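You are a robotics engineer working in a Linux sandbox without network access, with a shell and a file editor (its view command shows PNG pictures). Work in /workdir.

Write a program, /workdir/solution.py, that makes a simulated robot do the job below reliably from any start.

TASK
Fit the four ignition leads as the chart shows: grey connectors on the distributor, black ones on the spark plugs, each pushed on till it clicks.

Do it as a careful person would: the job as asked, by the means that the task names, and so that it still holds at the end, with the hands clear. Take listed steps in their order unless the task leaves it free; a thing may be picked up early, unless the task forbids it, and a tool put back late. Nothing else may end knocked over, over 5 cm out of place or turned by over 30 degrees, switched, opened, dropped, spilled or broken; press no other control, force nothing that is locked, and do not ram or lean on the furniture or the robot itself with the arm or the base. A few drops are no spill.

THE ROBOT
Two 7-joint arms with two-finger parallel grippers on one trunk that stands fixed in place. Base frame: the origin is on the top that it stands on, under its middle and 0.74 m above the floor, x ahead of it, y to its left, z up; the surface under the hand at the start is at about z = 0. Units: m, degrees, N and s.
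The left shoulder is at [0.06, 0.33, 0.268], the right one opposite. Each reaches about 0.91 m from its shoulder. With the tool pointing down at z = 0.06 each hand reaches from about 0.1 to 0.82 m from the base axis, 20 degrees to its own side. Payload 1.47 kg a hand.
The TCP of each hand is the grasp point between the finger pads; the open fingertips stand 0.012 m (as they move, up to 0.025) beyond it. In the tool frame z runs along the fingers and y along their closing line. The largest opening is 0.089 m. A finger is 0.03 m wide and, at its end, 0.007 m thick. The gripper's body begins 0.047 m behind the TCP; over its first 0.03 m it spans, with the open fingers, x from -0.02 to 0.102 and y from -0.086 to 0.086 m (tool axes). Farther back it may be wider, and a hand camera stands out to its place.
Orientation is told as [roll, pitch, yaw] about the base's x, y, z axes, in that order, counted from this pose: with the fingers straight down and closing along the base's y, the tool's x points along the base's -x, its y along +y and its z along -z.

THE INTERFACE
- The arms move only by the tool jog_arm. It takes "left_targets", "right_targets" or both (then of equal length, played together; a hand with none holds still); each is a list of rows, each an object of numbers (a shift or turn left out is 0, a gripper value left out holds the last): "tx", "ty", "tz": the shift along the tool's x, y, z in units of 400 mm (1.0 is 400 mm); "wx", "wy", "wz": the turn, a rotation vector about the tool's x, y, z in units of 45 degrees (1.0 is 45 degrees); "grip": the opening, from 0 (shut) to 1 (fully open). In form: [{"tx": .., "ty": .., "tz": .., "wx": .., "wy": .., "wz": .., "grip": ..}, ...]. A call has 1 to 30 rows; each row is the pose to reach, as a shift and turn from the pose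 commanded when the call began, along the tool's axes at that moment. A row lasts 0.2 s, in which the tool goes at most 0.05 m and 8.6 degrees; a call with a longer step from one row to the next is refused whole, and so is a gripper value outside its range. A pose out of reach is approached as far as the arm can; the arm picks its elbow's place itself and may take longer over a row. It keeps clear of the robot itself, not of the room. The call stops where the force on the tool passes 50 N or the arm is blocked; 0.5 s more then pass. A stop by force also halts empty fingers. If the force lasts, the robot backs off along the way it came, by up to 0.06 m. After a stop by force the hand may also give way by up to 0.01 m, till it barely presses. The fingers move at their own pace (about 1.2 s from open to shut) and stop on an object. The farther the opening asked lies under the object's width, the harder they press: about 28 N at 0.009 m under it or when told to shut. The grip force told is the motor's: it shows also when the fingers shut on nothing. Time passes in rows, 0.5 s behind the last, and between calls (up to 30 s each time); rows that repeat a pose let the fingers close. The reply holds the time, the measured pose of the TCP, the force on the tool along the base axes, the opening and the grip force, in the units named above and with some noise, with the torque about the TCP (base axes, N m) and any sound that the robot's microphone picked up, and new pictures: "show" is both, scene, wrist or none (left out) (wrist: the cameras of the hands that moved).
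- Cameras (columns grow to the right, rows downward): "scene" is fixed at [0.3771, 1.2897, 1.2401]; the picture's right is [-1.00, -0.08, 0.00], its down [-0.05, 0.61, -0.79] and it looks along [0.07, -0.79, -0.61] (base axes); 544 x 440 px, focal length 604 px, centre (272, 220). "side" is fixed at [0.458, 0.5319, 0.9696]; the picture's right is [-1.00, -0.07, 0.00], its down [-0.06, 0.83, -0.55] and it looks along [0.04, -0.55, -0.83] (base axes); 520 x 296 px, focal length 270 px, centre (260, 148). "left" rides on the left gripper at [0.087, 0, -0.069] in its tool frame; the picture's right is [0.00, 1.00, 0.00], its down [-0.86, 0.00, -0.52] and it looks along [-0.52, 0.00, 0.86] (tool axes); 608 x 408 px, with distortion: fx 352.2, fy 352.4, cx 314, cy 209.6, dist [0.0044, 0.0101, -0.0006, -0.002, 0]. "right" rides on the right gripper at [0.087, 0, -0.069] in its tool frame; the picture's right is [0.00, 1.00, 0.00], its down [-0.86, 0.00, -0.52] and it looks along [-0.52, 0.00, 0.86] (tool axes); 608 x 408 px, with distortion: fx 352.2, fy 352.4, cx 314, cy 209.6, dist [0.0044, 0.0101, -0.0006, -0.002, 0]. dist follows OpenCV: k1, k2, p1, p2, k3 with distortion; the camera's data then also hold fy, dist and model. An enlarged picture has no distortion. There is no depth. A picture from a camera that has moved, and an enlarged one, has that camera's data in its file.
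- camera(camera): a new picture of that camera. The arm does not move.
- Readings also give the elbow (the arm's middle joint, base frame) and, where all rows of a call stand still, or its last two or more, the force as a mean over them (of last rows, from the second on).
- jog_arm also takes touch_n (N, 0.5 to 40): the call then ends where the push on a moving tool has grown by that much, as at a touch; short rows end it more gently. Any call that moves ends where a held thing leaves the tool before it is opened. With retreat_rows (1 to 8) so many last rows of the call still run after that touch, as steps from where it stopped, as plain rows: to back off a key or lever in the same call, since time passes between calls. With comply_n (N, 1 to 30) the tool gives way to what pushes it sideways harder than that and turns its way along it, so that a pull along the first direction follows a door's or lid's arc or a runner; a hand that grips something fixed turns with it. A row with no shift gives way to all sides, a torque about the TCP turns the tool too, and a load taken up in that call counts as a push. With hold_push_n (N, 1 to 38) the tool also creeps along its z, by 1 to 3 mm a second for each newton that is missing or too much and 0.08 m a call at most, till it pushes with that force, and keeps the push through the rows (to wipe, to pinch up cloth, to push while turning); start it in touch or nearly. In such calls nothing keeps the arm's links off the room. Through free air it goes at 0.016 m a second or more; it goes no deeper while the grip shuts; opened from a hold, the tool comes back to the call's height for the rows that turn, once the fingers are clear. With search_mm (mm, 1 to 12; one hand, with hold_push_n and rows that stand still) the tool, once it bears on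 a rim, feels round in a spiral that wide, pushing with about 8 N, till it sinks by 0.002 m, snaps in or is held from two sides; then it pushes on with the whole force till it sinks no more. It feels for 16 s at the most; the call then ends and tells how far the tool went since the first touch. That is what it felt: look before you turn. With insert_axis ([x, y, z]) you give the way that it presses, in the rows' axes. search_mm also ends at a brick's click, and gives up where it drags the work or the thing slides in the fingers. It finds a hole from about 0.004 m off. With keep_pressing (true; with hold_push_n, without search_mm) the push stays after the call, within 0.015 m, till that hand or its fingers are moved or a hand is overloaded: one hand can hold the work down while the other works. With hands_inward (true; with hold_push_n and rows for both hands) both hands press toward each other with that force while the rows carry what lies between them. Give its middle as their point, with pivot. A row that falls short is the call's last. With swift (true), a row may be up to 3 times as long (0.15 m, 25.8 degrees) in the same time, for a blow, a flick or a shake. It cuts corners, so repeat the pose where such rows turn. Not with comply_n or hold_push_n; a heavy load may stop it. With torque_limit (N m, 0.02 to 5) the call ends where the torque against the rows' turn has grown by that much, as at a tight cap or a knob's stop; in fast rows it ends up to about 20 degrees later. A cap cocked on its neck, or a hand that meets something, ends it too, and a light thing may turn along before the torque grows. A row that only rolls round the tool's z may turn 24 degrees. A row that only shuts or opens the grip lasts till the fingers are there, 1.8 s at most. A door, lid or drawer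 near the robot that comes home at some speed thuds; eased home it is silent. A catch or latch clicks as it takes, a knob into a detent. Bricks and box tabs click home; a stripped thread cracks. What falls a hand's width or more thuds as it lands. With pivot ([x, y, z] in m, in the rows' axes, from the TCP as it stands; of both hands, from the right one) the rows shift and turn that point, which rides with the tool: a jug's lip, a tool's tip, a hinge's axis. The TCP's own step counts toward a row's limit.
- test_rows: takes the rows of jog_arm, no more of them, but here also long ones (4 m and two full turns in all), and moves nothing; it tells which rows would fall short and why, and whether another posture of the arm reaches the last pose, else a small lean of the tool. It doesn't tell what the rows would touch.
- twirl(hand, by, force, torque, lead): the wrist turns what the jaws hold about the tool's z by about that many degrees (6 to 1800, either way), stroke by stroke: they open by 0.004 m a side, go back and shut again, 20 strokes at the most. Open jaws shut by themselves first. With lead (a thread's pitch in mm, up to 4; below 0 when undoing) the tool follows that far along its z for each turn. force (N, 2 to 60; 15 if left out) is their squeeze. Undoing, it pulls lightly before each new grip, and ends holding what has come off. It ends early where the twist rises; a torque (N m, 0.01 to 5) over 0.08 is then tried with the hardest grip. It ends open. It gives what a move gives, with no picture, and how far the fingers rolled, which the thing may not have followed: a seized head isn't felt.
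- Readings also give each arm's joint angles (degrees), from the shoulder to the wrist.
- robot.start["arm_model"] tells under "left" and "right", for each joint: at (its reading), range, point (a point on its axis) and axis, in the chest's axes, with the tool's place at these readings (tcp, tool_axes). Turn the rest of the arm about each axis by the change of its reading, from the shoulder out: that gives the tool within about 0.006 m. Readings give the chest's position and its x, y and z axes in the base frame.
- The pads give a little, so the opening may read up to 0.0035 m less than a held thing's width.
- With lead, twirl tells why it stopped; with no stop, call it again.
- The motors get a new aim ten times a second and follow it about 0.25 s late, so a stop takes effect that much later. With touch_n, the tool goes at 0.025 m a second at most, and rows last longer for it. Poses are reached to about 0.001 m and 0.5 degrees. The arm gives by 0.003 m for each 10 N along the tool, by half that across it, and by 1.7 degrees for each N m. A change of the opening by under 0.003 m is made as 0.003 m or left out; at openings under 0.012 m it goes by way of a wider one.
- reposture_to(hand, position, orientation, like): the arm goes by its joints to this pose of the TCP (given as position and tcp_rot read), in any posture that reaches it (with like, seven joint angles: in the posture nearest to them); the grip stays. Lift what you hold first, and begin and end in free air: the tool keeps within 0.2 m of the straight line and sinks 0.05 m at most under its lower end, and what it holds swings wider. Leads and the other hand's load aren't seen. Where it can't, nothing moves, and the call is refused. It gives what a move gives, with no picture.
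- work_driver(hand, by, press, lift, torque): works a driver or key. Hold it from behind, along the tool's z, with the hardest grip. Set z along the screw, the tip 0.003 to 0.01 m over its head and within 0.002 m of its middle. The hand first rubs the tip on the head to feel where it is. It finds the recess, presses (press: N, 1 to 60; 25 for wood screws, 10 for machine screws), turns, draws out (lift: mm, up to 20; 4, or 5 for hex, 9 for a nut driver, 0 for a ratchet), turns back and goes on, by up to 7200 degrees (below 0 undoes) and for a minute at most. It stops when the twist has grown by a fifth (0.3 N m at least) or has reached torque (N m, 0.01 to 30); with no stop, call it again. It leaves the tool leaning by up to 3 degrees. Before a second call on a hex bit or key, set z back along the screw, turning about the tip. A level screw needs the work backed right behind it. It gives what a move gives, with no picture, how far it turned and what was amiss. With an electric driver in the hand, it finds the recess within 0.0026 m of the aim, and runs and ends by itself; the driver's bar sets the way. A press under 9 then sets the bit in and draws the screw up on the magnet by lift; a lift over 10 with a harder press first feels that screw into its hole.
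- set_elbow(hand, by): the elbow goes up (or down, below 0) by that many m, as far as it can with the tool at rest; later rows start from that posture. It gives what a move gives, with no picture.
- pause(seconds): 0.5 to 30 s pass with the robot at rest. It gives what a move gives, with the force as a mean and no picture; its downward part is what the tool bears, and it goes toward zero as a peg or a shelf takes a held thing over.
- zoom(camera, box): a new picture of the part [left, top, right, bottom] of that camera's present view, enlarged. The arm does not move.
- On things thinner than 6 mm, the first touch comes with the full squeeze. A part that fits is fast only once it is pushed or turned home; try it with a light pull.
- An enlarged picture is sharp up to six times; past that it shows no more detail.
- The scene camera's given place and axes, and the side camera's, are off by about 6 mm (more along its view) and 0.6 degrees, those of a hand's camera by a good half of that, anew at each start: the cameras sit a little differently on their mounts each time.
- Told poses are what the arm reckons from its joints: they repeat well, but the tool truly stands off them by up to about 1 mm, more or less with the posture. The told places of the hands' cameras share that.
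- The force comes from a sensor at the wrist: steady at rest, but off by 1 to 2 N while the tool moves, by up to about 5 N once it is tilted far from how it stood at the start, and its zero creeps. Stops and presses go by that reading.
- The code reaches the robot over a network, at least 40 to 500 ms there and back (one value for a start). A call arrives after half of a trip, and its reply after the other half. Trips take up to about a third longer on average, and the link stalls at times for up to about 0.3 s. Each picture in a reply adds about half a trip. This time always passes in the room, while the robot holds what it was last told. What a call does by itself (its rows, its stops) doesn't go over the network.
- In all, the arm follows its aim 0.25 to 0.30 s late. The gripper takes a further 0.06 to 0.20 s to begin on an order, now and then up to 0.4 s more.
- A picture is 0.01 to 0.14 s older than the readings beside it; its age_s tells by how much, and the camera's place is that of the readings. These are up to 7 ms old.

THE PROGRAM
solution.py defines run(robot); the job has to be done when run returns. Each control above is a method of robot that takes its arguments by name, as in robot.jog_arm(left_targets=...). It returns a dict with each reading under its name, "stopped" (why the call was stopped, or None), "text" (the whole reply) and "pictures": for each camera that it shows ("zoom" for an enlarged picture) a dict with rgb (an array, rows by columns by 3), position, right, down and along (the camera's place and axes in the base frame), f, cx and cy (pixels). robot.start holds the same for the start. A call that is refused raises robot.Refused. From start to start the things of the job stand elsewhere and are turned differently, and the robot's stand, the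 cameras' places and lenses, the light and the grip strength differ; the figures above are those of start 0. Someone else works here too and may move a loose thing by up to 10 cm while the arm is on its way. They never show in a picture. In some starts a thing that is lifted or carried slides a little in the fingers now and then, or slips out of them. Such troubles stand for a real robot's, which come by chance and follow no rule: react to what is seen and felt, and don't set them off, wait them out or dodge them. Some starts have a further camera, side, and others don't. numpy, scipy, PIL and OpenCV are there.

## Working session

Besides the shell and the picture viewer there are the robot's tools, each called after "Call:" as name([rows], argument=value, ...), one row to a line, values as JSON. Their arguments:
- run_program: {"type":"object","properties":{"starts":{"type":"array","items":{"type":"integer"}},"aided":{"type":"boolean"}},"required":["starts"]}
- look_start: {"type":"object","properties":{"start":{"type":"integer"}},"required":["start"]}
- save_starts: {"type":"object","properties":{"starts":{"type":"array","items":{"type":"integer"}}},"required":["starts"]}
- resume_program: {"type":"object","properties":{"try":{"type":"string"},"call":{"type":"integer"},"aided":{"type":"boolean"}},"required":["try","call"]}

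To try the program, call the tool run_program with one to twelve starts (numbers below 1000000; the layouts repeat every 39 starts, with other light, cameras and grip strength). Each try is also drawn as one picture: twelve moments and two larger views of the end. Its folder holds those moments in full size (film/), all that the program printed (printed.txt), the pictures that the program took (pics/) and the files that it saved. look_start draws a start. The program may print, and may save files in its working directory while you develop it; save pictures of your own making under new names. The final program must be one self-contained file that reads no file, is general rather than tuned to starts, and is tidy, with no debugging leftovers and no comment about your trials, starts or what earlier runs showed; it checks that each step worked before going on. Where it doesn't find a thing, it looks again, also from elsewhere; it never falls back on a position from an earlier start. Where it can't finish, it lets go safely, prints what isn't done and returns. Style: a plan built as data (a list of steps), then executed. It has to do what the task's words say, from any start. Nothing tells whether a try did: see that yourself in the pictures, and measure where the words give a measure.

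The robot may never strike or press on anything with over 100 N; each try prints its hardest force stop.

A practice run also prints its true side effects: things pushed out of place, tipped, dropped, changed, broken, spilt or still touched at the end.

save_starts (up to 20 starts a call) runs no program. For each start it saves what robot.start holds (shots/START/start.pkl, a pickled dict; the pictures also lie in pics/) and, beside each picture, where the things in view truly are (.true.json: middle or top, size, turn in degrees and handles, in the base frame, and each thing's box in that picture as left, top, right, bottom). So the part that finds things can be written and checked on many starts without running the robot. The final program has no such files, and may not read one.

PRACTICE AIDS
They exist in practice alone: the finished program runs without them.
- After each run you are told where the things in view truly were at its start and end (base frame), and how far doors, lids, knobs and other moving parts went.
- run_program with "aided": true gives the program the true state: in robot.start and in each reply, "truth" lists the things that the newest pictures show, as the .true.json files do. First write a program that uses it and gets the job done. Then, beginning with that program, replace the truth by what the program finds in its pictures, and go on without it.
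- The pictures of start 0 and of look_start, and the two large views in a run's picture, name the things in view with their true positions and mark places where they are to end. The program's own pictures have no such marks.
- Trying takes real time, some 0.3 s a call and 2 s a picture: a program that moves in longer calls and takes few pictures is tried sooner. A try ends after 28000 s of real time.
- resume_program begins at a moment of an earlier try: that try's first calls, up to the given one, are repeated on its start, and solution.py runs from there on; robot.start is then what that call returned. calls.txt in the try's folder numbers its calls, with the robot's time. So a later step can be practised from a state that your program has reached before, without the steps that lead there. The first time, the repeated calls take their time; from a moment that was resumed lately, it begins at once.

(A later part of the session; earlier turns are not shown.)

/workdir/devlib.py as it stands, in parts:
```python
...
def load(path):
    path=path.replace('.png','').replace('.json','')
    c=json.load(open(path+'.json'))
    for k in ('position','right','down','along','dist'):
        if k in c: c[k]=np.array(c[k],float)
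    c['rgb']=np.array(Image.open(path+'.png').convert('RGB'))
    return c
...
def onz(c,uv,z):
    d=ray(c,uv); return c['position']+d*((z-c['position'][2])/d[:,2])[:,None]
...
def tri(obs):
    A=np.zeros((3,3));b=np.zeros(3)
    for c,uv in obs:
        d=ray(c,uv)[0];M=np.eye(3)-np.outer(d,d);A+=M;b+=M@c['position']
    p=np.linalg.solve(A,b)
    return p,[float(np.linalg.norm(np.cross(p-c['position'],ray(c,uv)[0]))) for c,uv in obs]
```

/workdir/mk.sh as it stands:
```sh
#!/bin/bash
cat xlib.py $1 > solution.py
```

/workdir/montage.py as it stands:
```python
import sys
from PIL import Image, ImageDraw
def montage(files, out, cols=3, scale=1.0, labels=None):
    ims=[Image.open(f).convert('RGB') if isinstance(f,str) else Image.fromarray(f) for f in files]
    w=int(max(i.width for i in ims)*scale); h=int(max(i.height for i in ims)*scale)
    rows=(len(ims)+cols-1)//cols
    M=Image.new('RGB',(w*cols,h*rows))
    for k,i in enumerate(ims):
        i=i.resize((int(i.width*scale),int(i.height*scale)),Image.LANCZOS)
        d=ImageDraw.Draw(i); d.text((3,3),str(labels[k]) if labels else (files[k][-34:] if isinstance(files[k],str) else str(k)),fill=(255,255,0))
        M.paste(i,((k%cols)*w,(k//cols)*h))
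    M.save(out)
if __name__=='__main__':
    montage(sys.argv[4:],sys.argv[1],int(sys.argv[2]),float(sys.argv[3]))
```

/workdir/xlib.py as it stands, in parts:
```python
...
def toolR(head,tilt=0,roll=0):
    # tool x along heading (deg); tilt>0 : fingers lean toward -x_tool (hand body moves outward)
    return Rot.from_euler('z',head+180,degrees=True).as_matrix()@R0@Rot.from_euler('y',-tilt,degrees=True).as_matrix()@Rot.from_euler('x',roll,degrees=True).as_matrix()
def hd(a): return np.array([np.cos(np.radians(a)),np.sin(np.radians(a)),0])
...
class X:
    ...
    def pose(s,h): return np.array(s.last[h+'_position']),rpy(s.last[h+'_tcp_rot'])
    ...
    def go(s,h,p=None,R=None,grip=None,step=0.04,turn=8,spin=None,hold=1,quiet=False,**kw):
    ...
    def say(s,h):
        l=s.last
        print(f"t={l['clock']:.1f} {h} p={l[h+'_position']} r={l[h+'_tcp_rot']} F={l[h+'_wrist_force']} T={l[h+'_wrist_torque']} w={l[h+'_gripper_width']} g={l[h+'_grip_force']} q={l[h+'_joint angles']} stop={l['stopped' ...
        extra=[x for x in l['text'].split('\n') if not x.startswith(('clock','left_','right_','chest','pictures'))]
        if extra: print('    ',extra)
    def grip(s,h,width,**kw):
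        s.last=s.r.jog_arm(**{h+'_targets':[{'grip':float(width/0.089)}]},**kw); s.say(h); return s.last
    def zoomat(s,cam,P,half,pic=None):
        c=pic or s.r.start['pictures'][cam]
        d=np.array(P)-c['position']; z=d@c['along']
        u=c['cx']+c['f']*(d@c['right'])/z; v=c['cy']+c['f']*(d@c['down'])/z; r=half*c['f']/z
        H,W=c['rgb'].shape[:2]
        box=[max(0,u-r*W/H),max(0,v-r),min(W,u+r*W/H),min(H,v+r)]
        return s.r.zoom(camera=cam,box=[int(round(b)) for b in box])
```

Call:
run_program(starts=[1])

```text
start 1: the program ran to its end; ended at 35 s after 18 calls; force stops 0; side effects: none; picture: runs/005_start1/film.png
truly, at the start (base frame, m): red ignition lead middle [0.649, -0.391, 0.005]; short grey connector middle [0.59, -0.474, 0.01], turned 135.0 degrees; long black connector middle [0.544, -0.441, 0.009], turned 135.0 degrees; red ignition lead middle [0.64, -0.248, 0.005]; short grey connector middle [0.625, -0.351, 0.01], turned 156.0 degrees; long black connector middle [0.569, -0.338, 0.009], turned 156.0 degrees; red ignition lead middle [0.235, 0.121, 0.005]; short grey connector middle [0.242, 0.017, 0.01], turned 168.0 degrees; long black connector middle [0.186, 0.018, 0.009], turned 168.0 degrees; red ignition lead middle [0.141, 0.01, 0.005]
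truly, at the end (base frame, m): red ignition lead middle [0.649, -0.391, 0.005]; short grey connector middle [0.59, -0.474, 0.01], turned 135.0 degrees; long black connector middle [0.544, -0.441, 0.009], turned 135.0 degrees; red ignition lead middle [0.64, -0.248, 0.005]; short grey connector middle [0.625, -0.351, 0.01], turned 156.0 degrees; long black connector middle [0.569, -0.338, 0.009], turned 156.0 degrees; red ignition lead middle [0.235, 0.121, 0.005]; short grey connector middle [0.242, 0.017, 0.01], turned 168.0 degrees; long black connector middle [0.186, 0.018, 0.009], turned 168.0 degrees; red ignition lead middle [0.141, 0.01, 0.005]; short grey connector middle [0.1, -0.091, 0.01], turned 122.0 degrees; long black connector middle [0.062, -0.049, 0.009], turned 122.0 degrees; wiring chart middle [0.462, -0.674, 0.133], turned 142.0 degrees
nts allow a turn about the tool's z of: [270.0, -100.0]"]
t=12.6 left p=[0.4486, 0.0403, 0.22] r=[0.0, -0.4, -111.8] F=[0.1, 0.2, -0.2] T=[-0.03, 0.02, 0.0] w=0.0889 g=0.1 q=[34.6, 3.2, 2.0, 114.6, 0.3, 62.1, 104.6] stop=None
     ["left joints allow a turn about the tool's z of: [280.0, -70.0]"]
t=15.1 left p=[0.5859, -0.1051, 0.2206] r=[-0.1, 0.5, -161.5] F=[-0.3, -0.1, -0.2] T=[0.01, -0.04, 0.0] w=0.0889 g=0.1 q=[36.5, 50.2, 7.8, 44.3, -6.5, 85.6, 60.5] stop=None
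     ["left joints allow a turn about the tool's z of: [240.0, -120.0]"]
t=17.3 left p=[0.5317, -0.0191, 0.1098] r=[0.0, -30.0, -136.3] F=[-0.6, -0.9, -0.3] T=[0.09, 0.0, -0.01] w=0.0889 g=0.0 q=[15.9, 38.0, 14.0, 86.7, 21.4, 67.7, 61.2] stop=None
     ["left joints allow a turn about the tool's z of: [280.0, -120.0]"]
t=19.0 left p=[0.5315, -0.0179, 0.0808] r=[0.2, -55.4, -136.7] F=[-1.4, -1.2, -0.5] T=[0.03, 0.04, 0.05] w=0.0889 g=0.0 q=[6.2, 55.0, 19.8, 73.3, 32.7, 82.6, 52.1] stop=None
     ["left joints allow a turn about the tool's z of: [270.0, -130.0]"]
t=21.2 left p=[0.5315, -0.0191, 0.079] r=[-0.3, -19.8, -136.3] F=[-0.5, -0.4, 0.3] T=[0.06, -0.03, 0.0] w=0.0889 g=0.1 q=[22.2, 36.7, 9.9, 91.9, 15.4, 58.7, 65.3] stop=None
     ["left joints allow a turn about the tool's z of: [280.0, -120.0]"]
t=24.4 left p=[0.4878, -0.0317, 0.1406] r=[0.0, -0.2, -56.6] F=[0.1, 0.0, 0.2] T=[0.01, 0.03, 0.0] w=0.0889 g=0.1 q=[48.3, 22.3, -9.2, 102.9, 4.3, 54.9, 160.8] stop=None
     ["left joints allow a turn about the tool's z of: [360.0, -20.0]"]
t=26.1 left p=[0.4888, -0.0311, 0.2396] r=[0.0, 0.1, -56.7] F=[0.1, -0.1, -0.1] T=[0.02, 0.02, 0.0] w=0.0889 g=0.1 q=[48.2, 17.5, -9.5, 93.0, 2.9, 69.9, 161.5] stop=None
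     ["left joints allow a turn about the tool's z of: [350.0, -10.0]"]
t=29.3 left p=[0.4306, -0.116, 0.2801] r=[0.1, 25.0, -136.4] F=[1.3, 0.3, -0.1] T=[-0.03, 0.12, 0.07] w=0.0889 g=0.1 q=[59.0, 24.5, 1.3, 78.1, -24.9, 84.3, 107.9] stop=None
     ["left joints allow a turn about the tool's z of: [290.0, -70.0]"]
t=32.1 left p=[0.5023, -0.0454, 0.2005] r=[-0.1, 0.0, -136.5] F=[0.2, 0.0, 0.1] T=[-0.01, 0.03, 0.01] w=0.0175 g=0.0 q=[38.7, 22.5, 2.0, 91.9, -0.8, 65.7, 84.4] stop=None
     ["left joints allow a turn about the tool's z of: [290.0, -100.0]"]
t=34.7 left p=[0.5027, -0.0469, 0.199] r=[-0.2, 0.0, -91.6] F=[0.4, -0.1, -0.2] T=[0.02, 0.06, 0.0] w=0.0175 g=0.1 q=[43.8, 22.9, -4.1, 91.7, 1.9, 65.6, 127.6] stop=None
     ["left joints allow a turn about the tool's z of: [330.0, -50.0]"]
```

```bash
cd /workdir; d=$(ls -d runs/* | tail -1); ls $d/pics | grep png | tr '\n' ' '; python3 montage.py v/a.png 3 1 $(ls $d/pics/*.png | grep -v /000_)
```

```text
000_left.png 000_right.png 000_scene.png 000_side.png 004_left.png 005_left.png 006_left.png 008_left.png 009_left.png 010_left.png 012_zoom.png 013_left.png 014_left.png 016_left.png 017_left.png 018_left.png 020_zoom.png 021_zoom.png 023_zoom.png 
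```

View /workdir/v/a.png

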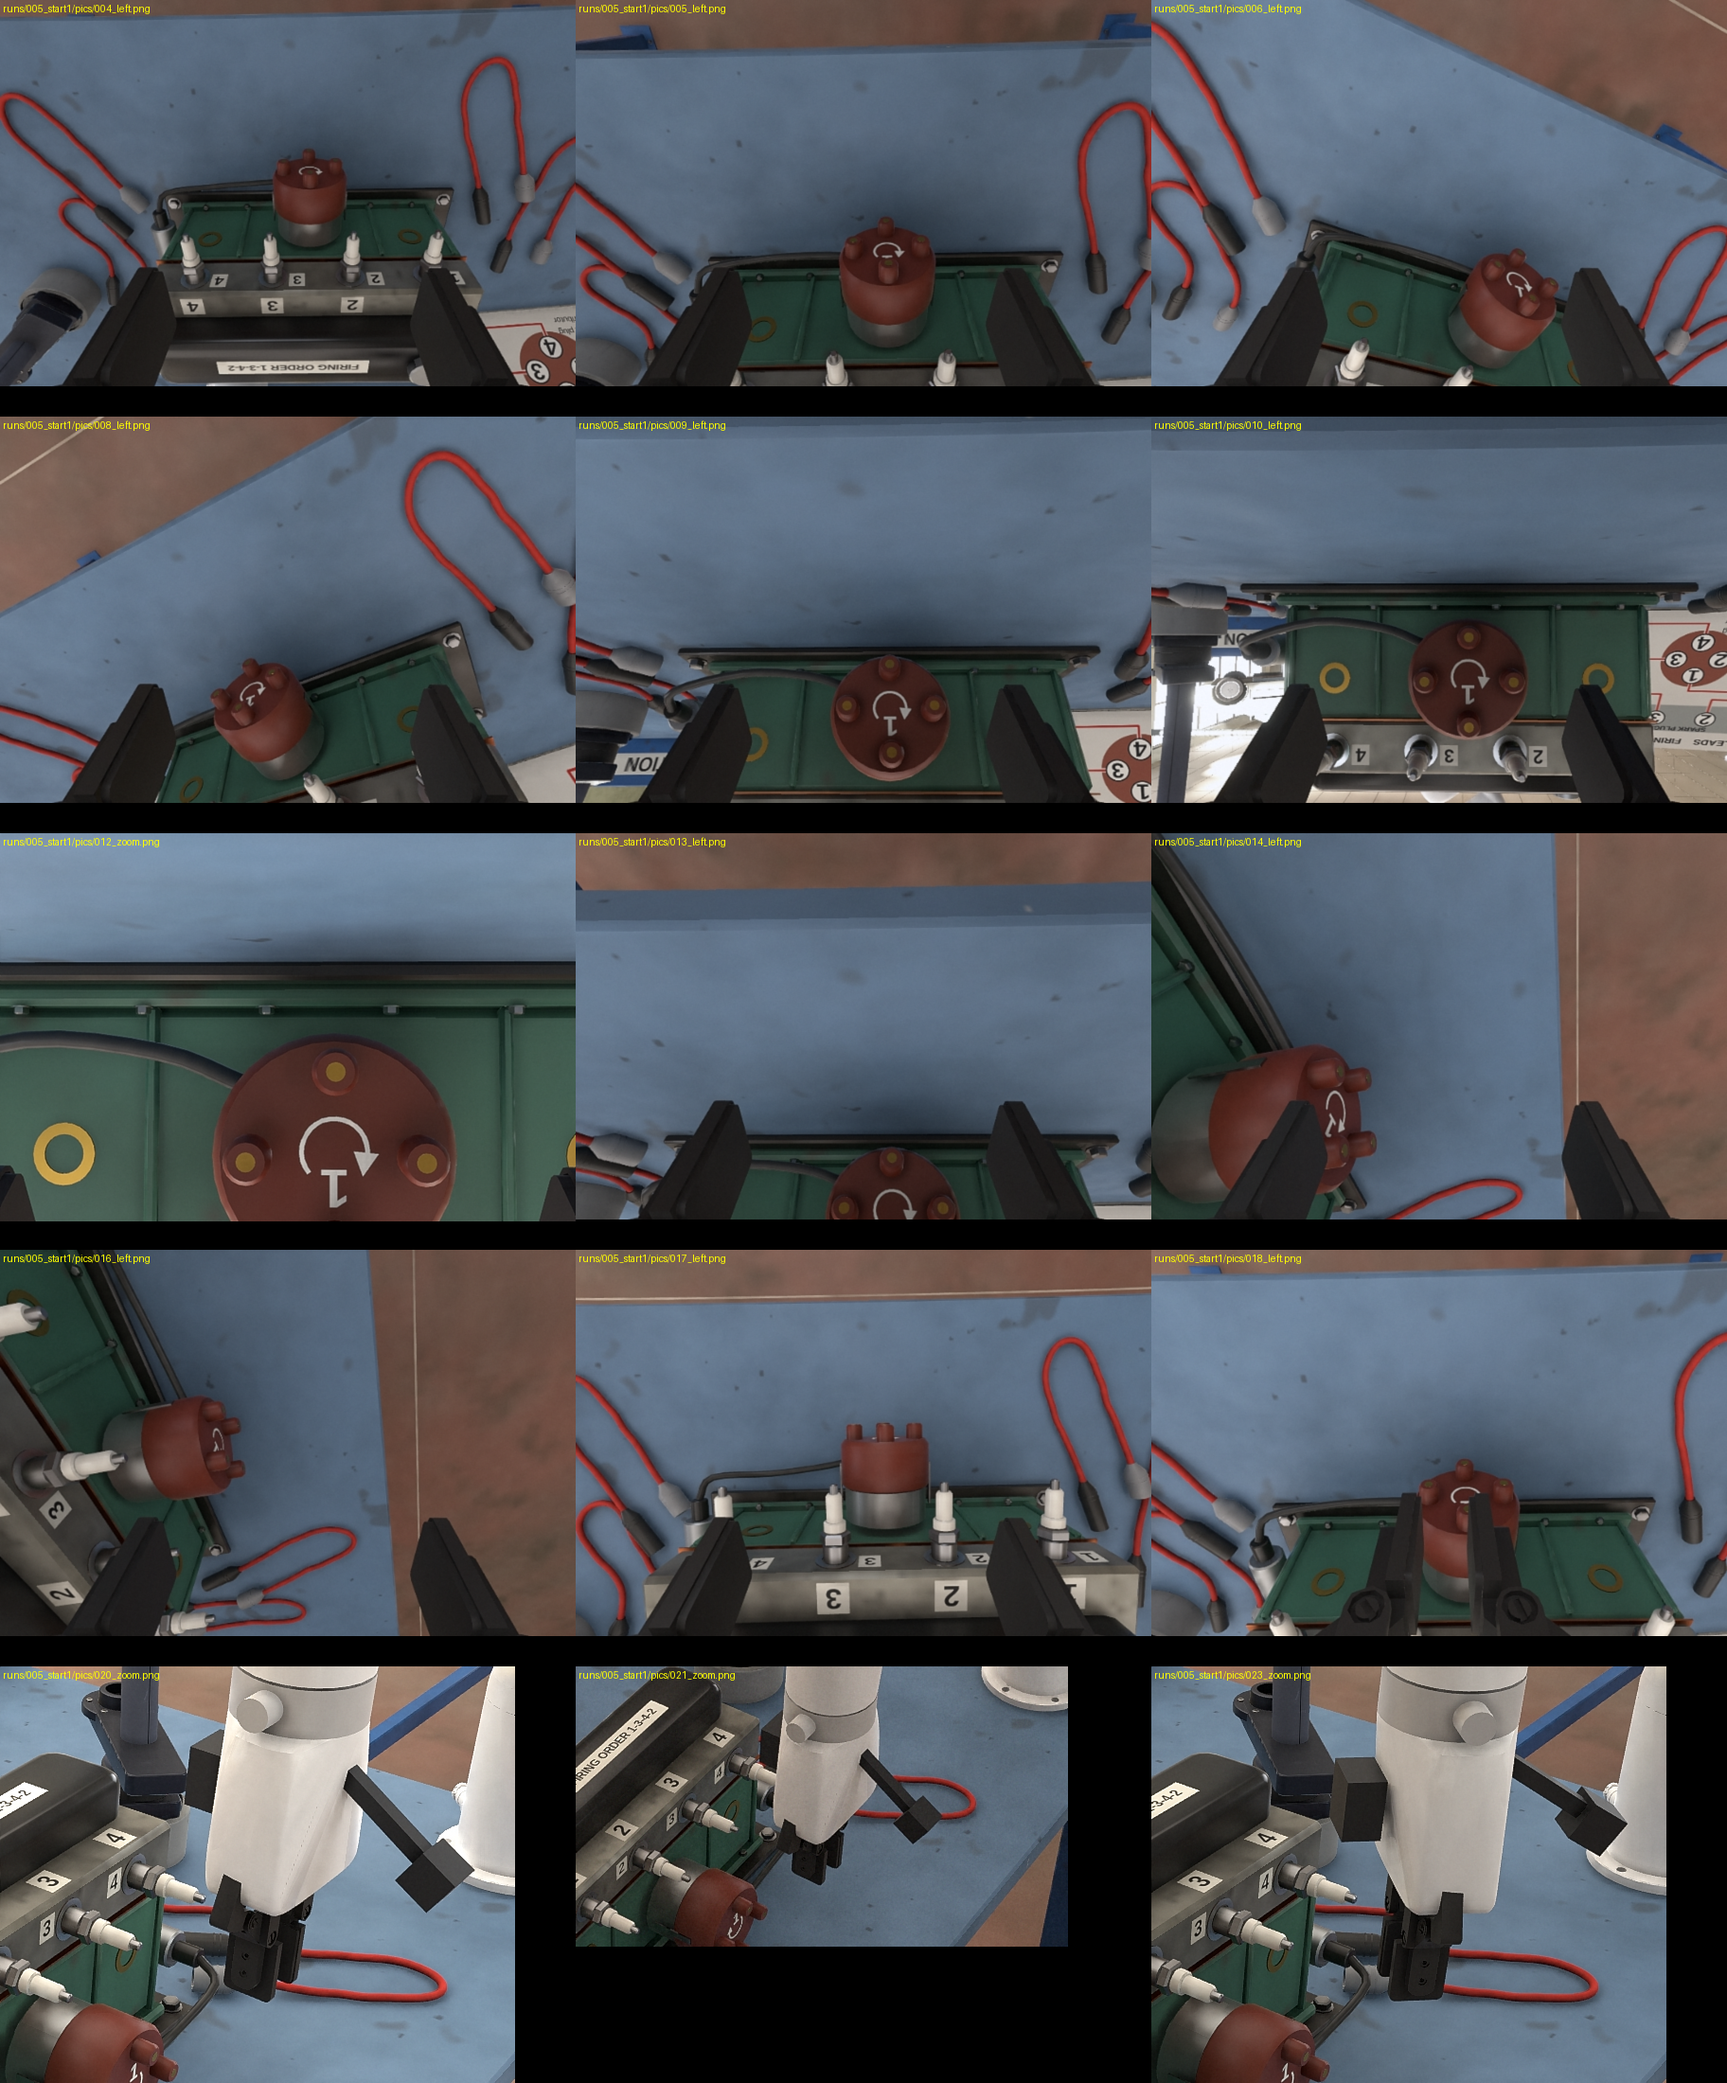

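```bash
cd /workdir; python3 - <<'EOF'
from devlib import *
np.set_printoptions(precision=4,suppress=True)
d='runs/005_start1/pics/'
names=['004_left','005_left','006_left','008_left','009_left','010_left','012_zoom','013_left','014_left','016_left','017_left','018_left']
C={n[:3]:load(d+n) for n in names}
idx={n[:3]:i for i,n in enumerate(names)}
s=1824/1741
def o(n,x,y):
    i=idx[n]; return C[n],(x*s-608*(i%3),y*s-440*(i//3))
pts={
'T4':[o('005',894,225),o('009',897,669),o('010',1480,642),o('012',338,1080),o('013',899,1167),o('006',1529,256),o('008',252,668)],
'T1':[o('005',896,265),o('009',899,759),o('010',1480,733),o('006',1543,307),o('008',247,705),o('014',1351,1161)],
'T3':[o('005',861,244),o('009',854,712),o('010',1436,688),o('012',248,1171),o('013',851,1218),o('014',1350,1080)],
'T2':[o('005',929,242),o('009',941,711),o('010',1525,687),o('012',430,1172),o('013',951,1218)],
'P3':[o('004',272,238),o('005',841,358),o('010',1426,782),o('016',124,1470),o('017',840,1499)],
'P2':[o('004',355,237),o('005',956,357),o('010',1535,783),o('017',953,1495),o('016',213,1632)],
'P4':[o('004',190,240),o('017',728,1500),o('016',44,1323),o('006',1375,348)],
'P1':[o('004',441,236),o('017',1063,1494)],
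'cornerR':[o('004',458,189),o('005',1070,253),o('009',1108,653),o('008',463,627),o('018',1668,1511)],
'cornerL':[o('009',684,655),o('006',1323,222),o('010',1251,591)],
'lab3':[o('004',273,308),o('017',839,1611),o('016',55,1524)],
'lab2':[o('004',355,307),o('017',959,1608)],
'lab3f':[o('004',300,281),o('010',1462,761),o('017',876,1574)],
'ringL':[o('004',212,240),o('010',1346,683),o('012',65,1163),o('006',1374,315)],
'ringR':[o('004',413,238),o('010',1611,684),o('018',1618,1591)],
'firing':[o('004',294,370)],
}
P={}
for k,v in pts.items():
    if len(v)>1:
        p,e=tri(v);P[k]=p;print(k,p,np.round(np.array(e)*1000,1))
O=(P['T1']+P['T2']+P['T3']+P['T4'])/4
u=P['P4']-P['P1'];u[2]=0;u/=np.linalg.norm(u);n=np.array([u[1],-u[0],0]);print(O,np.degrees(np.arctan2(n[1],n[0])))
def E(p): p=np.atleast_2d(p); return np.stack([(p-O)@n,(p-O)@u,p[:,2]],1)
for k,p in P.items(): print(k,E(p))
print('edge',E(onz(C['017'],[o('017',600,1309)[1],o('017',1150,1303)[1]],0)))
c=load('runs/004_start1/pics/002_zoom')
print(E(onz(c,[[601-544,314],[719-544,380],[975-544,190]],0.008)))
p,e=tri([(c,(801-544,64)),pts['firing'][0]]);print('firing',E(p),e)
print(E([[0,0,0],[0.06,0.33,0],[0.06,-0.33,0],[0.462,-0.674,0]]))
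c=load('shots/1/pics/000_scene')
print(E(onz(c,[[467,180],[467,190],[318,124],[185,440],[260,440]],0)))
EOF
```

```text
T4 [ 0.4636 -0.0969  0.0476] [1.4 0.8 1.8 2.  1.8 2.6 2.7]
T1 [ 0.4658 -0.0968  0.1026] [0.9 1.5 2.7 6.  7.4 2.2]
T3 [ 0.4482 -0.0748  0.0765] [2.5 0.6 0.7 0.5 2.2 2.1]
T2 [ 0.4847 -0.1142  0.0759] [1.3 0.8 0.8 1.  1.8]
P3 [ 0.4099 -0.0972  0.1504] [2.5 1.4 0.9 3.8 1.5]
P2 [ 0.4747 -0.1455  0.1654] [ 7.8  9.3 19.3 10.5 35.9]
P4 [ 0.3557 -0.0423  0.1508] [3.  0.7 4.3 2.4]
P1 [ 0.5169 -0.2057  0.154 ] [0.8 0.8]
cornerR [ 0.5487 -0.2889  0.0044] [2.1 1.1 1.1 0.9 0.7]
cornerL [ 0.2742 -0.0116  0.0047] [1.2 0.4 1. ]
lab3 [ 0.3827 -0.1314  0.1892] [ 7.6 14.9 21.7]
lab2 [ 0.415  -0.1996  0.175 ] [0.4 0.4]
lab3f [ 0.388  -0.1522  0.1539] [0.3 0.5 0.9]
ringL [ 0.3162 -0.0782  0.0859] [0.7 0.4 0.5 1.3]
ringR [ 0.4808 -0.2452  0.0866] [0.7 0.4 1. ]
[ 0.4656 -0.0957  0.0757] 44.62401039053597
T4 [[-0.0023  0.0005  0.0476]]
T1 [[-0.0006 -0.001   0.1026]]
T3 [[0.0023 0.0271 0.0765]]
T2 [[ 0.0006 -0.0266  0.0759]]
P3 [[-0.0407  0.0381  0.1504]]
P2 [[-0.0286 -0.0419  0.1654]]
P4 [[-0.0407  0.1151  0.1508]]
P1 [[-0.0407 -0.1144  0.154 ]]
cornerR [[-0.0766 -0.1959  0.0044]]
cornerL [[-0.0771  0.1943  0.0047]]
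lab3 [[-0.0841  0.0328  0.1892]]
lab2 [[-0.109  -0.0384  0.175 ]]
lab3f [[-0.0949  0.0143  0.1539]]
ringL [[-0.0941  0.1173  0.0859]]
ringR [[-0.0942 -0.1171  0.0866]]
edge [[ 0.1358  0.3051  0.    ]
 [ 0.1321 -0.2827  0.    ]]
[[-0.2191 -0.2006  0.008 ]
 [-0.0717 -0.2003  0.008 ]
 [-0.049   0.2139  0.008 ]]
firing [[-0.1516  0.0202  0.2101]] [0.0011115277180515988, 0.0011115277180516318]
[[-0.2642  0.3951  0.    ]
 [ 0.0104  0.5879  0.    ]
 [-0.4533  0.1181  0.    ]
 [-0.4088 -0.4091  0.    ]]
[[ 0.1245  0.7488  0.    ]
 [ 0.1495  0.6706  0.    ]
 [-0.63    0.8978  0.    ]
 [ 0.0619 -0.5595  0.    ]
 [ 0.1635 -0.4779  0.    ]]
```

```bash
cd /workdir
sed -i "s/if not x.startswith(('clock','left_','right_','chest','pictures'))\]/if not x.startswith(('clock','left_','right_','chest','pictures')) and 'joints allow' not in x]/" xlib.py
cat > e2.py <<'EOF'
def run(robot):
    x=X(robot); h='left'
    n=hd(44.6); u=hd(134.6); O=np.array([0.4656,-0.0957,0.0])
    def views(P,half=0.2):
        x.zoomat('scene',P,half); x.zoomat('side',P,half)
    x.go('right',[0.3,-0.5,0.4])
    P=O+0.07*n+0.17*u
    x.go(h,P+0.3*Z,toolR(60),spin=1)
    for w in (0.04,0.02,0.0):
        x.go(h,P+0.035*Z,toolR(60),grip=w/0.089,hold=6,quiet=True)
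        x.go(h,P+0.01*Z,step=0.002,touch_n=3)
    x.go(h,P+0.1*Z,grip=0.04/0.089)
    G=np.array([0.242,0.017,0.0])+0.004*hd(78)
    x.go(h,G+0.1*Z,toolR(78),show='wrist')
    x.go(h,G+0.027*Z,step=0.01,touch_n=6,show='wrist')
    x.grip(h,0.0,show='wrist')
    x.go(h,G+0.1*Z,step=0.02,show='wrist'); views(G+0.1*Z)
    x.go(h,G+0.1*Z+0.08*n,step=0.02)
    T=O+0.04*n+(0.0475+0.016)*Z
    x.go(h,T+0.1*u+0.03*n+0.04*Z,toolR(44.6),step=0.02,show='wrist'); views(T+0.1*u)
    x.go(h,T,toolR(44.6),step=0.02,hold=3,show='wrist'); views(T+0.1*u)
    robot.zoom(camera=h,box=[214,180,414,314])
EOF
./mk.sh e2.py; cat > last.sh <<'EOF'
#!/bin/bash
# montage of the last run's pictures: last.sh cols scale [from] [to]
d=$(ls -d runs/* | tail -1)
fs=$(ls $d/pics/*.png | grep -v /000_ | sed -n "${3:-1},${4:-99}p")
python3 montage.py v/a.png $1 $2 $fs
EOF
chmod +x last.sh
```

```text
(no output)
```

Call:
run_program(starts=[1])

```text
start 1: the program ran to its end; ended at 43 s after 24 calls; force stops 0; side effects: ign lead cap is still touched; picture: runs/006_start1/film.png
truly, at the start (base frame, m): red ignition lead middle [0.649, -0.391, 0.005]; short grey connector middle [0.59, -0.474, 0.01], turned 135.0 degrees; long black connector middle [0.544, -0.441, 0.009], turned 135.0 degrees; red ignition lead middle [0.64, -0.248, 0.005]; short grey connector middle [0.625, -0.351, 0.01], turned 156.0 degrees; long black connector middle [0.569, -0.338, 0.009], turned 156.0 degrees; red ignition lead middle [0.235, 0.121, 0.005]; short grey connector middle [0.242, 0.017, 0.01], turned 168.0 degrees; long black connector middle [0.186, 0.018, 0.009], turned 168.0 degrees; red ignition lead middle [0.141, 0.01, 0.005]
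truly, at the end (base frame, m): red ignition lead middle [0.649, -0.391, 0.005]; short grey connector middle [0.59, -0.474, 0.01], turned 135.0 degrees; long black connector middle [0.544, -0.441, 0.009], turned 135.0 degrees; red ignition lead middle [0.64, -0.248, 0.005]; short grey connector middle [0.625, -0.351, 0.01], turned 156.0 degrees; long black connector middle [0.569, -0.338, 0.009], turned 156.0 degrees; red ignition lead middle [0.542, 0.037, 0.013]; short grey connector middle [0.491, -0.071, 0.048], turned 135.0 degrees; long black connector middle [0.411, 0.077, 0.01], turned 89.0 degrees; wiring chart middle [0.462, -0.674, 0.133], turned 142.0 degrees
 tool changed by as much as was asked; the commanded pose now lies on the row's line, as far along as the tool got"]
t=19.4 left p=[0.3953, 0.0736, 0.0254] r=[0.2, 0.4, -119.9] F=[0.0, 0.0, 0.7] T=[0.0, 0.03, 0.01] w=0.0203 g=0.0 q=[12.7, 14.9, 23.5, 138.9, -13.4, 28.0, 107.5] stop=stopped in row 7 (left hand): the force on the tool changed by as much as was asked; the commanded pose now lies on the row's line, as far along as the tool got
     ["stopped in row 7 (left hand): the force on the tool changed by as much as was asked; the commanded pose now lies on the row's line, as far along as the tool got"]
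t=23.8 left p=[0.3965, 0.0747, 0.0244] r=[-0.1, -0.2, -120.4] F=[-0.3, 0.2, 0.8] T=[0.0, -0.02, 0.01] w=0.0 g=21.6 q=[12.1, 15.2, 23.7, 138.7, -12.4, 28.0, 105.7] stop=stopped in row 8 (left hand): the force on the tool changed by as much as was asked; the commanded pose now lies on the row's line, as far along as the tool got
     ["stopped in row 8 (left hand): the force on the tool changed by as much as was asked; the commanded pose now lies on the row's line, as far along as the tool got"]
t=25.1 left p=[0.3961, 0.0742, 0.1004] r=[0.0, -0.3, -120.4] F=[0.2, -0.2, -0.1] T=[0.03, 0.03, 0.0] w=0.0402 g=0.1 q=[9.7, 2.9, 27.5, 137.1, -1.7, 40.3, 98.0] stop=None
t=27.0 left p=[0.2429, 0.0213, 0.0999] r=[-0.3, 0.2, -101.6] F=[0.2, -0.2, -0.1] T=[0.03, 0.03, 0.0] w=0.0402 g=0.1 q=[20.8, -10.6, 39.2, 149.4, 10.6, 39.7, 129.7] stop=None
t=30.9 left p=[0.2432, 0.0206, 0.0271] r=[-0.3, 0.2, -101.6] F=[0.0, 0.1, -0.1] T=[-0.01, 0.0, 0.0] w=0.0402 g=0.0 q=[18.9, 5.9, 38.9, 151.4, -8.6, 24.6, 143.9] stop=None
t=32.4 left p=[0.2433, 0.0206, 0.0263] r=[0.2, 0.2, -101.6] F=[-0.2, 0.0, -0.2] T=[0.01, -0.04, 0.01] w=0.0179 g=27.8 q=[19.3, 5.9, 38.6, 151.7, -9.8, 24.0, 145.1] stop=None
t=34.2 left p=[0.2428, 0.0211, 0.1005] r=[-0.2, 0.0, -101.7] F=[0.4, -0.4, -0.9] T=[0.04, 0.04, 0.0] w=0.0179 g=27.7 q=[20.7, -11.0, 39.4, 149.5, 11.1, 39.7, 129.2] stop=None
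t=36.4 left p=[0.3006, 0.077, 0.0996] r=[-0.2, 0.0, -101.7] F=[0.1, -0.5, -0.7] T=[0.05, 0.01, 0.01] w=0.0179 g=27.5 q=[15.7, -11.9, 31.5, 151.5, 10.0, 39.3, 117.2] stop=None
t=38.9 left p=[0.4451, 0.0243, 0.1038] r=[0.2, 0.2, -135.4] F=[-0.3, 0.0, -0.4] T=[-0.02, -0.03, 0.0] w=0.0179 g=27.7 q=[11.8, 15.2, 27.6, 121.9, -10.1, 44.7, 90.4] stop=None
t=42.0 left p=[0.4936, -0.068, 0.0634] r=[0.1, 0.1, -135.4] F=[0.1, -0.3, -0.2] T=[0.04, 0.03, 0.01] w=0.0199 g=27.4 q=[21.3, 36.5, 25.1, 97.9, -19.4, 49.8, 99.4] stop=None
```

```bash
cd /workdir; ./last.sh 4 0.8; cut -c1-120 $(ls -d runs/* | tail -1)/printed.txt | head -12
```

```text
t=2.1 right p=[0.2994, -0.5003, 0.3999] r=[0.1, 0.0, -0.1] F=[-0.2, 0.1, -0.2] T=[-0.01, -0.03, -0.01] w=0.0889 g=0.0 q=
t=9.8 left p=[0.396, 0.0749, 0.2994] r=[-0.2, 0.0, -119.9] F=[-0.1, -0.3, -0.2] T=[0.04, -0.01, 0.0] w=0.0889 g=0.1 q=[9
t=15.2 left p=[0.3965, 0.074, 0.0242] r=[0.0, -0.3, -119.9] F=[0.1, -0.2, 0.5] T=[0.03, 0.04, 0.0] w=0.0406 g=0.3 q=[12.
     ["stopped in row 8 (left hand): the force on the tool changed by as much as was asked; the commanded pose now lies 
t=19.4 left p=[0.3953, 0.0736, 0.0254] r=[0.2, 0.4, -119.9] F=[0.0, 0.0, 0.7] T=[0.0, 0.03, 0.01] w=0.0203 g=0.0 q=[12.7
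     ["stopped in row 7 (left hand): the force on the tool changed by as much as was asked; the commanded pose now lies 
t=23.8 left p=[0.3965, 0.0747, 0.0244] r=[-0.1, -0.2, -120.4] F=[-0.3, 0.2, 0.8] T=[0.0, -0.02, 0.01] w=0.0 g=21.6 q=[12
     ["stopped in row 8 (left hand): the force on the tool changed by as much as was asked; the commanded pose now lies 
t=25.1 left p=[0.3961, 0.0742, 0.1004] r=[0.0, -0.3, -120.4] F=[0.2, -0.2, -0.1] T=[0.03, 0.03, 0.0] w=0.0402 g=0.1 q=[9
t=27.0 left p=[0.2429, 0.0213, 0.0999] r=[-0.3, 0.2, -101.6] F=[0.2, -0.2, -0.1] T=[0.03, 0.03, 0.0] w=0.0402 g=0.1 q=[2
t=30.9 left p=[0.2432, 0.0206, 0.0271] r=[-0.3, 0.2, -101.6] F=[0.0, 0.1, -0.1] T=[-0.01, 0.0, 0.0] w=0.0402 g=0.0 q=[18
t=32.4 left p=[0.2433, 0.0206, 0.0263] r=[0.2, 0.2, -101.6] F=[-0.2, 0.0, -0.2] T=[0.01, -0.04, 0.01] w=0.0179 g=27.8 q=
```

View /workdir/v/a.png

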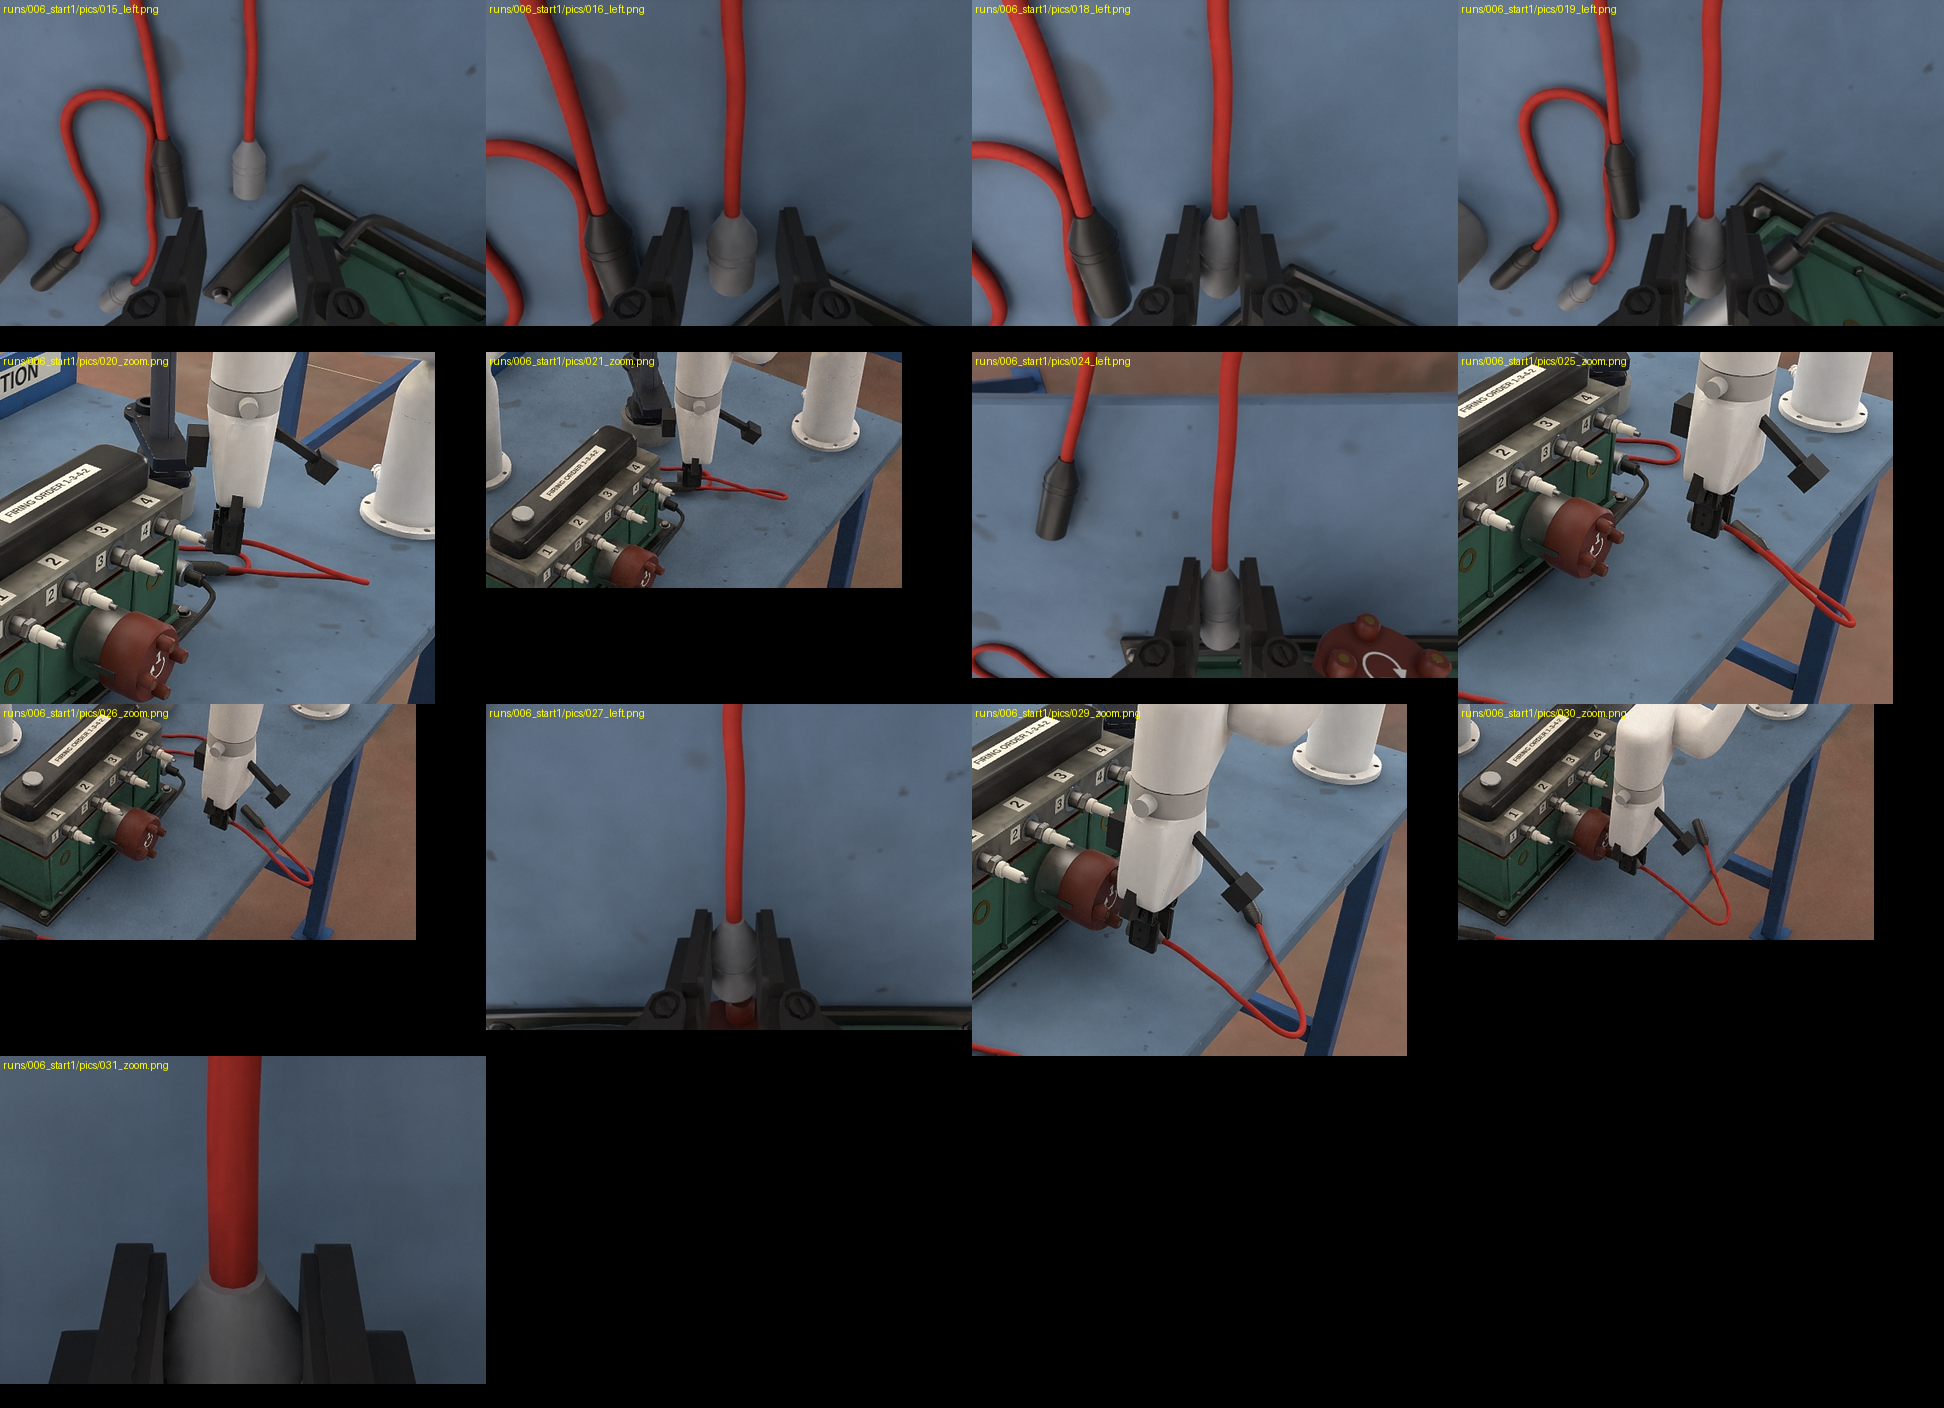

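```bash
cd /workdir; python3 - <<'EOF'
s=open('xlib.py').read()
s=s.replace("stop={l['stopped']}","stop={str(l['stopped'])[:60]}").replace("'joints allow' not in x]","'joints allow' not in x and x!=l['stopped']]")
open('xlib.py','w').write(s)
EOF
cat > e3.py <<'EOF'
def run(robot):
    x=X(robot); h='left'
    n=hd(44.6); u=hd(134.6); O=np.array([0.4656,-0.0957,0.0])
    def views(P,half=0.2):
        x.zoomat('scene',P,half); x.zoomat('side',P,half)
    def tr():
        for t in x.last.get('truth',[]):
            if 'conn' in t['name']:
                d=np.array(t['centre'])-O
                if abs(d@u)<0.3 and d@n>-0.07: print('      ',t['name'],np.array([d@n,d@u,d[2]]),t['yaw'],t['tilt'])
            elif 'lead' in t['name']: 
                if abs((np.array(t['centre'])-O)@u)<0.2: print('      ',{k:v for k,v in t.items() if k not in('name','box')})
    x.go('right',[0.3,-0.5,0.4])
    G=np.array([0.242,0.017,0.0])
    R=toolR(78,20)
    off=R@np.array([-0.004,0,0.0185])
    x.go(h,G+0.3*Z,toolR(78),spin=1,grip=0.04/0.089)
    x.go(h,G+0.1*Z-off,R)
    x.go(h,G+0.01*Z-off,step=0.01,touch_n=4)
    x.grip(h,0.0,show='wrist')
    x.go(h,G+0.07*Z,step=0.02)
    x.go(h,G+0.07*Z+0.1*n,step=0.02)
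    R=toolR(44.6,20); off=R@np.array([-0.004,0,0.0185])
    T=O+0.02*n+0.0475*Z-off
    x.go(h,T+0.1*u+0.02*n,R,step=0.02)
    x.go(h,T+0.01*n,R,step=0.02,hold=3,show='wrist'); tr()
    x.go(h,T+0.01*n,R,hold=3)
    for d in (0.002,-0.001,-0.003,-0.005,-0.007,-0.009,-0.011,-0.013,-0.015,-0.017,-0.02):
        r=x.go(h,T+d*n,R,hold=3,show='wrist' if d in(-0.005,-0.02) else 'none'); print(d,(x.pose(h)[0]-T)@n,np.array(r['left_wrist_force'])@n)
    tr()
    x.grip(h,0.032)
    p,_=x.pose(h)
    x.go(h,p-R[:,2]*0.1)
    x.go(h,O+0.08*n+0.25*Z,toolR(44.6),show='wrist');tr()
    views(O+0.1*n+0.05*Z)
EOF
./mk.sh e3.py; cat > pr.sh <<'EOF'
#!/bin/bash
cut -c1-${1:-200} $(ls -d runs/* | tail -1)/printed.txt
EOF
chmod +x pr.sh
```

```text
(no output)
```

Call:
run_program(starts=[1], aided=true)

```text
start 1: the program ran to its end; ended at 51 s after 27 calls; force stops 0; side effects: none; picture: runs/007_start1/film.png
truly, at the start (base frame, m): red ignition lead middle [0.649, -0.391, 0.005]; short grey connector middle [0.59, -0.474, 0.01], turned 135.0 degrees; long black connector middle [0.544, -0.441, 0.009], turned 135.0 degrees; red ignition lead middle [0.64, -0.248, 0.005]; short grey connector middle [0.625, -0.351, 0.01], turned 156.0 degrees; long black connector middle [0.569, -0.338, 0.009], turned 156.0 degrees; red ignition lead middle [0.235, 0.121, 0.005]; short grey connector middle [0.242, 0.017, 0.01], turned 168.0 degrees; long black connector middle [0.186, 0.018, 0.009], turned 168.0 degrees; red ignition lead middle [0.141, 0.01, 0.005]
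truly, at the end (base frame, m): red ignition lead middle [0.649, -0.391, 0.005]; short grey connector middle [0.59, -0.474, 0.01], turned 135.0 degrees; long black connector middle [0.544, -0.441, 0.009], turned 135.0 degrees; red ignition lead middle [0.64, -0.248, 0.005]; short grey connector middle [0.625, -0.351, 0.01], turned 156.0 degrees; long black connector middle [0.569, -0.338, 0.009], turned 156.0 degrees; red ignition lead middle [0.529, 0.016, 0.017]; short grey connector middle [0.474, -0.091, 0.047], turned 135.0 degrees; long black connector middle [0.401, 0.054, 0.009], turned 89.0 degrees; red ignition lead middle [0.141, 0.01, 0.005]; short grey connector middle [0.1, -0.091, 0.01], turned 122.0 degrees; long black connector middle [0.062, -0.049, 0.009], turned 122.0 degrees; wiring chart middle [0.462, -0.674, 0.133], turned 142.0 degrees
4839, -0.0808, 0.0654] r=[0.3, -19.9, -135.1] F=[26.0, 2.1, 6.4] T=[-0.02, -0.45, 0.47] w=0.0203 g=28.0 q=[14.2, 39.4, 28.7, 96.3, 2.6, 50.3, 80.8] stop=None
-0.011 -0.006593986003405346 19.987198607055753
t=40.5 left p=[0.4837, -0.0807, 0.0656] r=[0.5, -19.4, -134.7] F=[32.9, 3.8, 7.5] T=[-0.01, -0.5, 0.53] w=0.0203 g=28.4 q=[14.5, 39.0, 28.4, 96.7, 2.5, 49.8, 81.3] stop=None
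-0.013 -0.006666175907304011 26.093838514485398
t=42.0 left p=[0.4798, -0.085, 0.0656] r=[0.6, -19.6, -135.2] F=[38.1, 2.0, 5.5] T=[0.0, -0.75, 0.64] w=0.0203 g=27.9 q=[14.9, 39.1, 28.6, 96.8, 2.6, 49.6, 81.3] stop=None
     ['heard: snap']
-0.015 -0.012462335614548115 28.532498458247293
t=44.0 left p=[0.48, -0.0852, 0.0655] r=[0.5, -20.0, -135.4] F=[2.3, -0.5, 0.0] T=[0.05, 0.0, 0.02] w=0.0203 g=27.7 q=[14.9, 39.3, 28.5, 96.4, 2.9, 50.0, 80.8] stop=stopped in row 4 (left hand): the arm was blocked; the comma
     ['stops so far: 1']
-0.017 -0.012460361015948957 1.2865833792817105
t=45.5 left p=[0.48, -0.0852, 0.0656] r=[0.4, -19.7, -135.2] F=[9.1, 1.9, 1.2] T=[-0.11, -0.05, 0.02] w=0.0203 g=28.1 q=[15.2, 39.2, 28.3, 96.5, 2.8, 49.9, 81.1] stop=None
     ['stops so far: 1']
-0.02 -0.012460361015948957 7.813527819208876
       short grey connector [-0.0658 -0.2937  0.01  ] 156.0 90
       {'centre': [0.529, 0.016, 0.017], 'corners': [[0.487, -0.078, 0.047], [0.596, 0.02, 0.01], [0.577, 0.054, 0.002], [0.429, 0.053, 0.009]], 'top_z': 0.047}
       short grey connector [ 0.0093 -0.0026  0.047 ] 135.0 90
       long black connector [0.0591 0.1519 0.009 ] 89.0 90
t=47.8 left p=[0.4799, -0.0852, 0.0655] r=[0.4, -19.7, -135.2] F=[-0.2, -0.5, 0.0] T=[0.07, 0.01, -0.01] w=0.0316 g=0.1 q=[15.2, 39.2, 28.3, 96.5, 2.8, 50.0, 81.1] stop=None
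     ['stops so far: 1']
t=49.2 left p=[0.4983, -0.0644, 0.1569] r=[0.0, -20.0, -135.6] F=[-0.4, -0.8, -0.1] T=[0.1, 0.0, -0.02] w=0.0316 g=0.1 q=[12.1, 32.3, 29.2, 90.6, 5.3, 63.4, 79.7] stop=None
     ['stops so far: 1']
t=50.7 left p=[0.5226, -0.0402, 0.2512] r=[0.1, -0.1, -135.2] F=[-0.3, -0.1, 0.0] T=[0.01, -0.04, 0.0] w=0.0316 g=0.1 q=[20.6, 25.2, 23.6, 81.9, -10.1, 74.9, 89.6] stop=None
     ['stops so far: 1']
       short grey connector [-0.0658 -0.2937  0.01  ] 156.0 90
       {'centre': [0.529, 0.016, 0.017], 'corners': [[0.487, -0.078, 0.047], [0.596, 0.02, 0.011], [0.577, 0.054, 0.002], [0.429, 0.053, 0.009]], 'top_z': 0.047}
       short grey connector [ 0.0093 -0.0026  0.047 ] 135.0 90
       long black connector [0.0591 0.1519 0.009 ] 89.0 90
```

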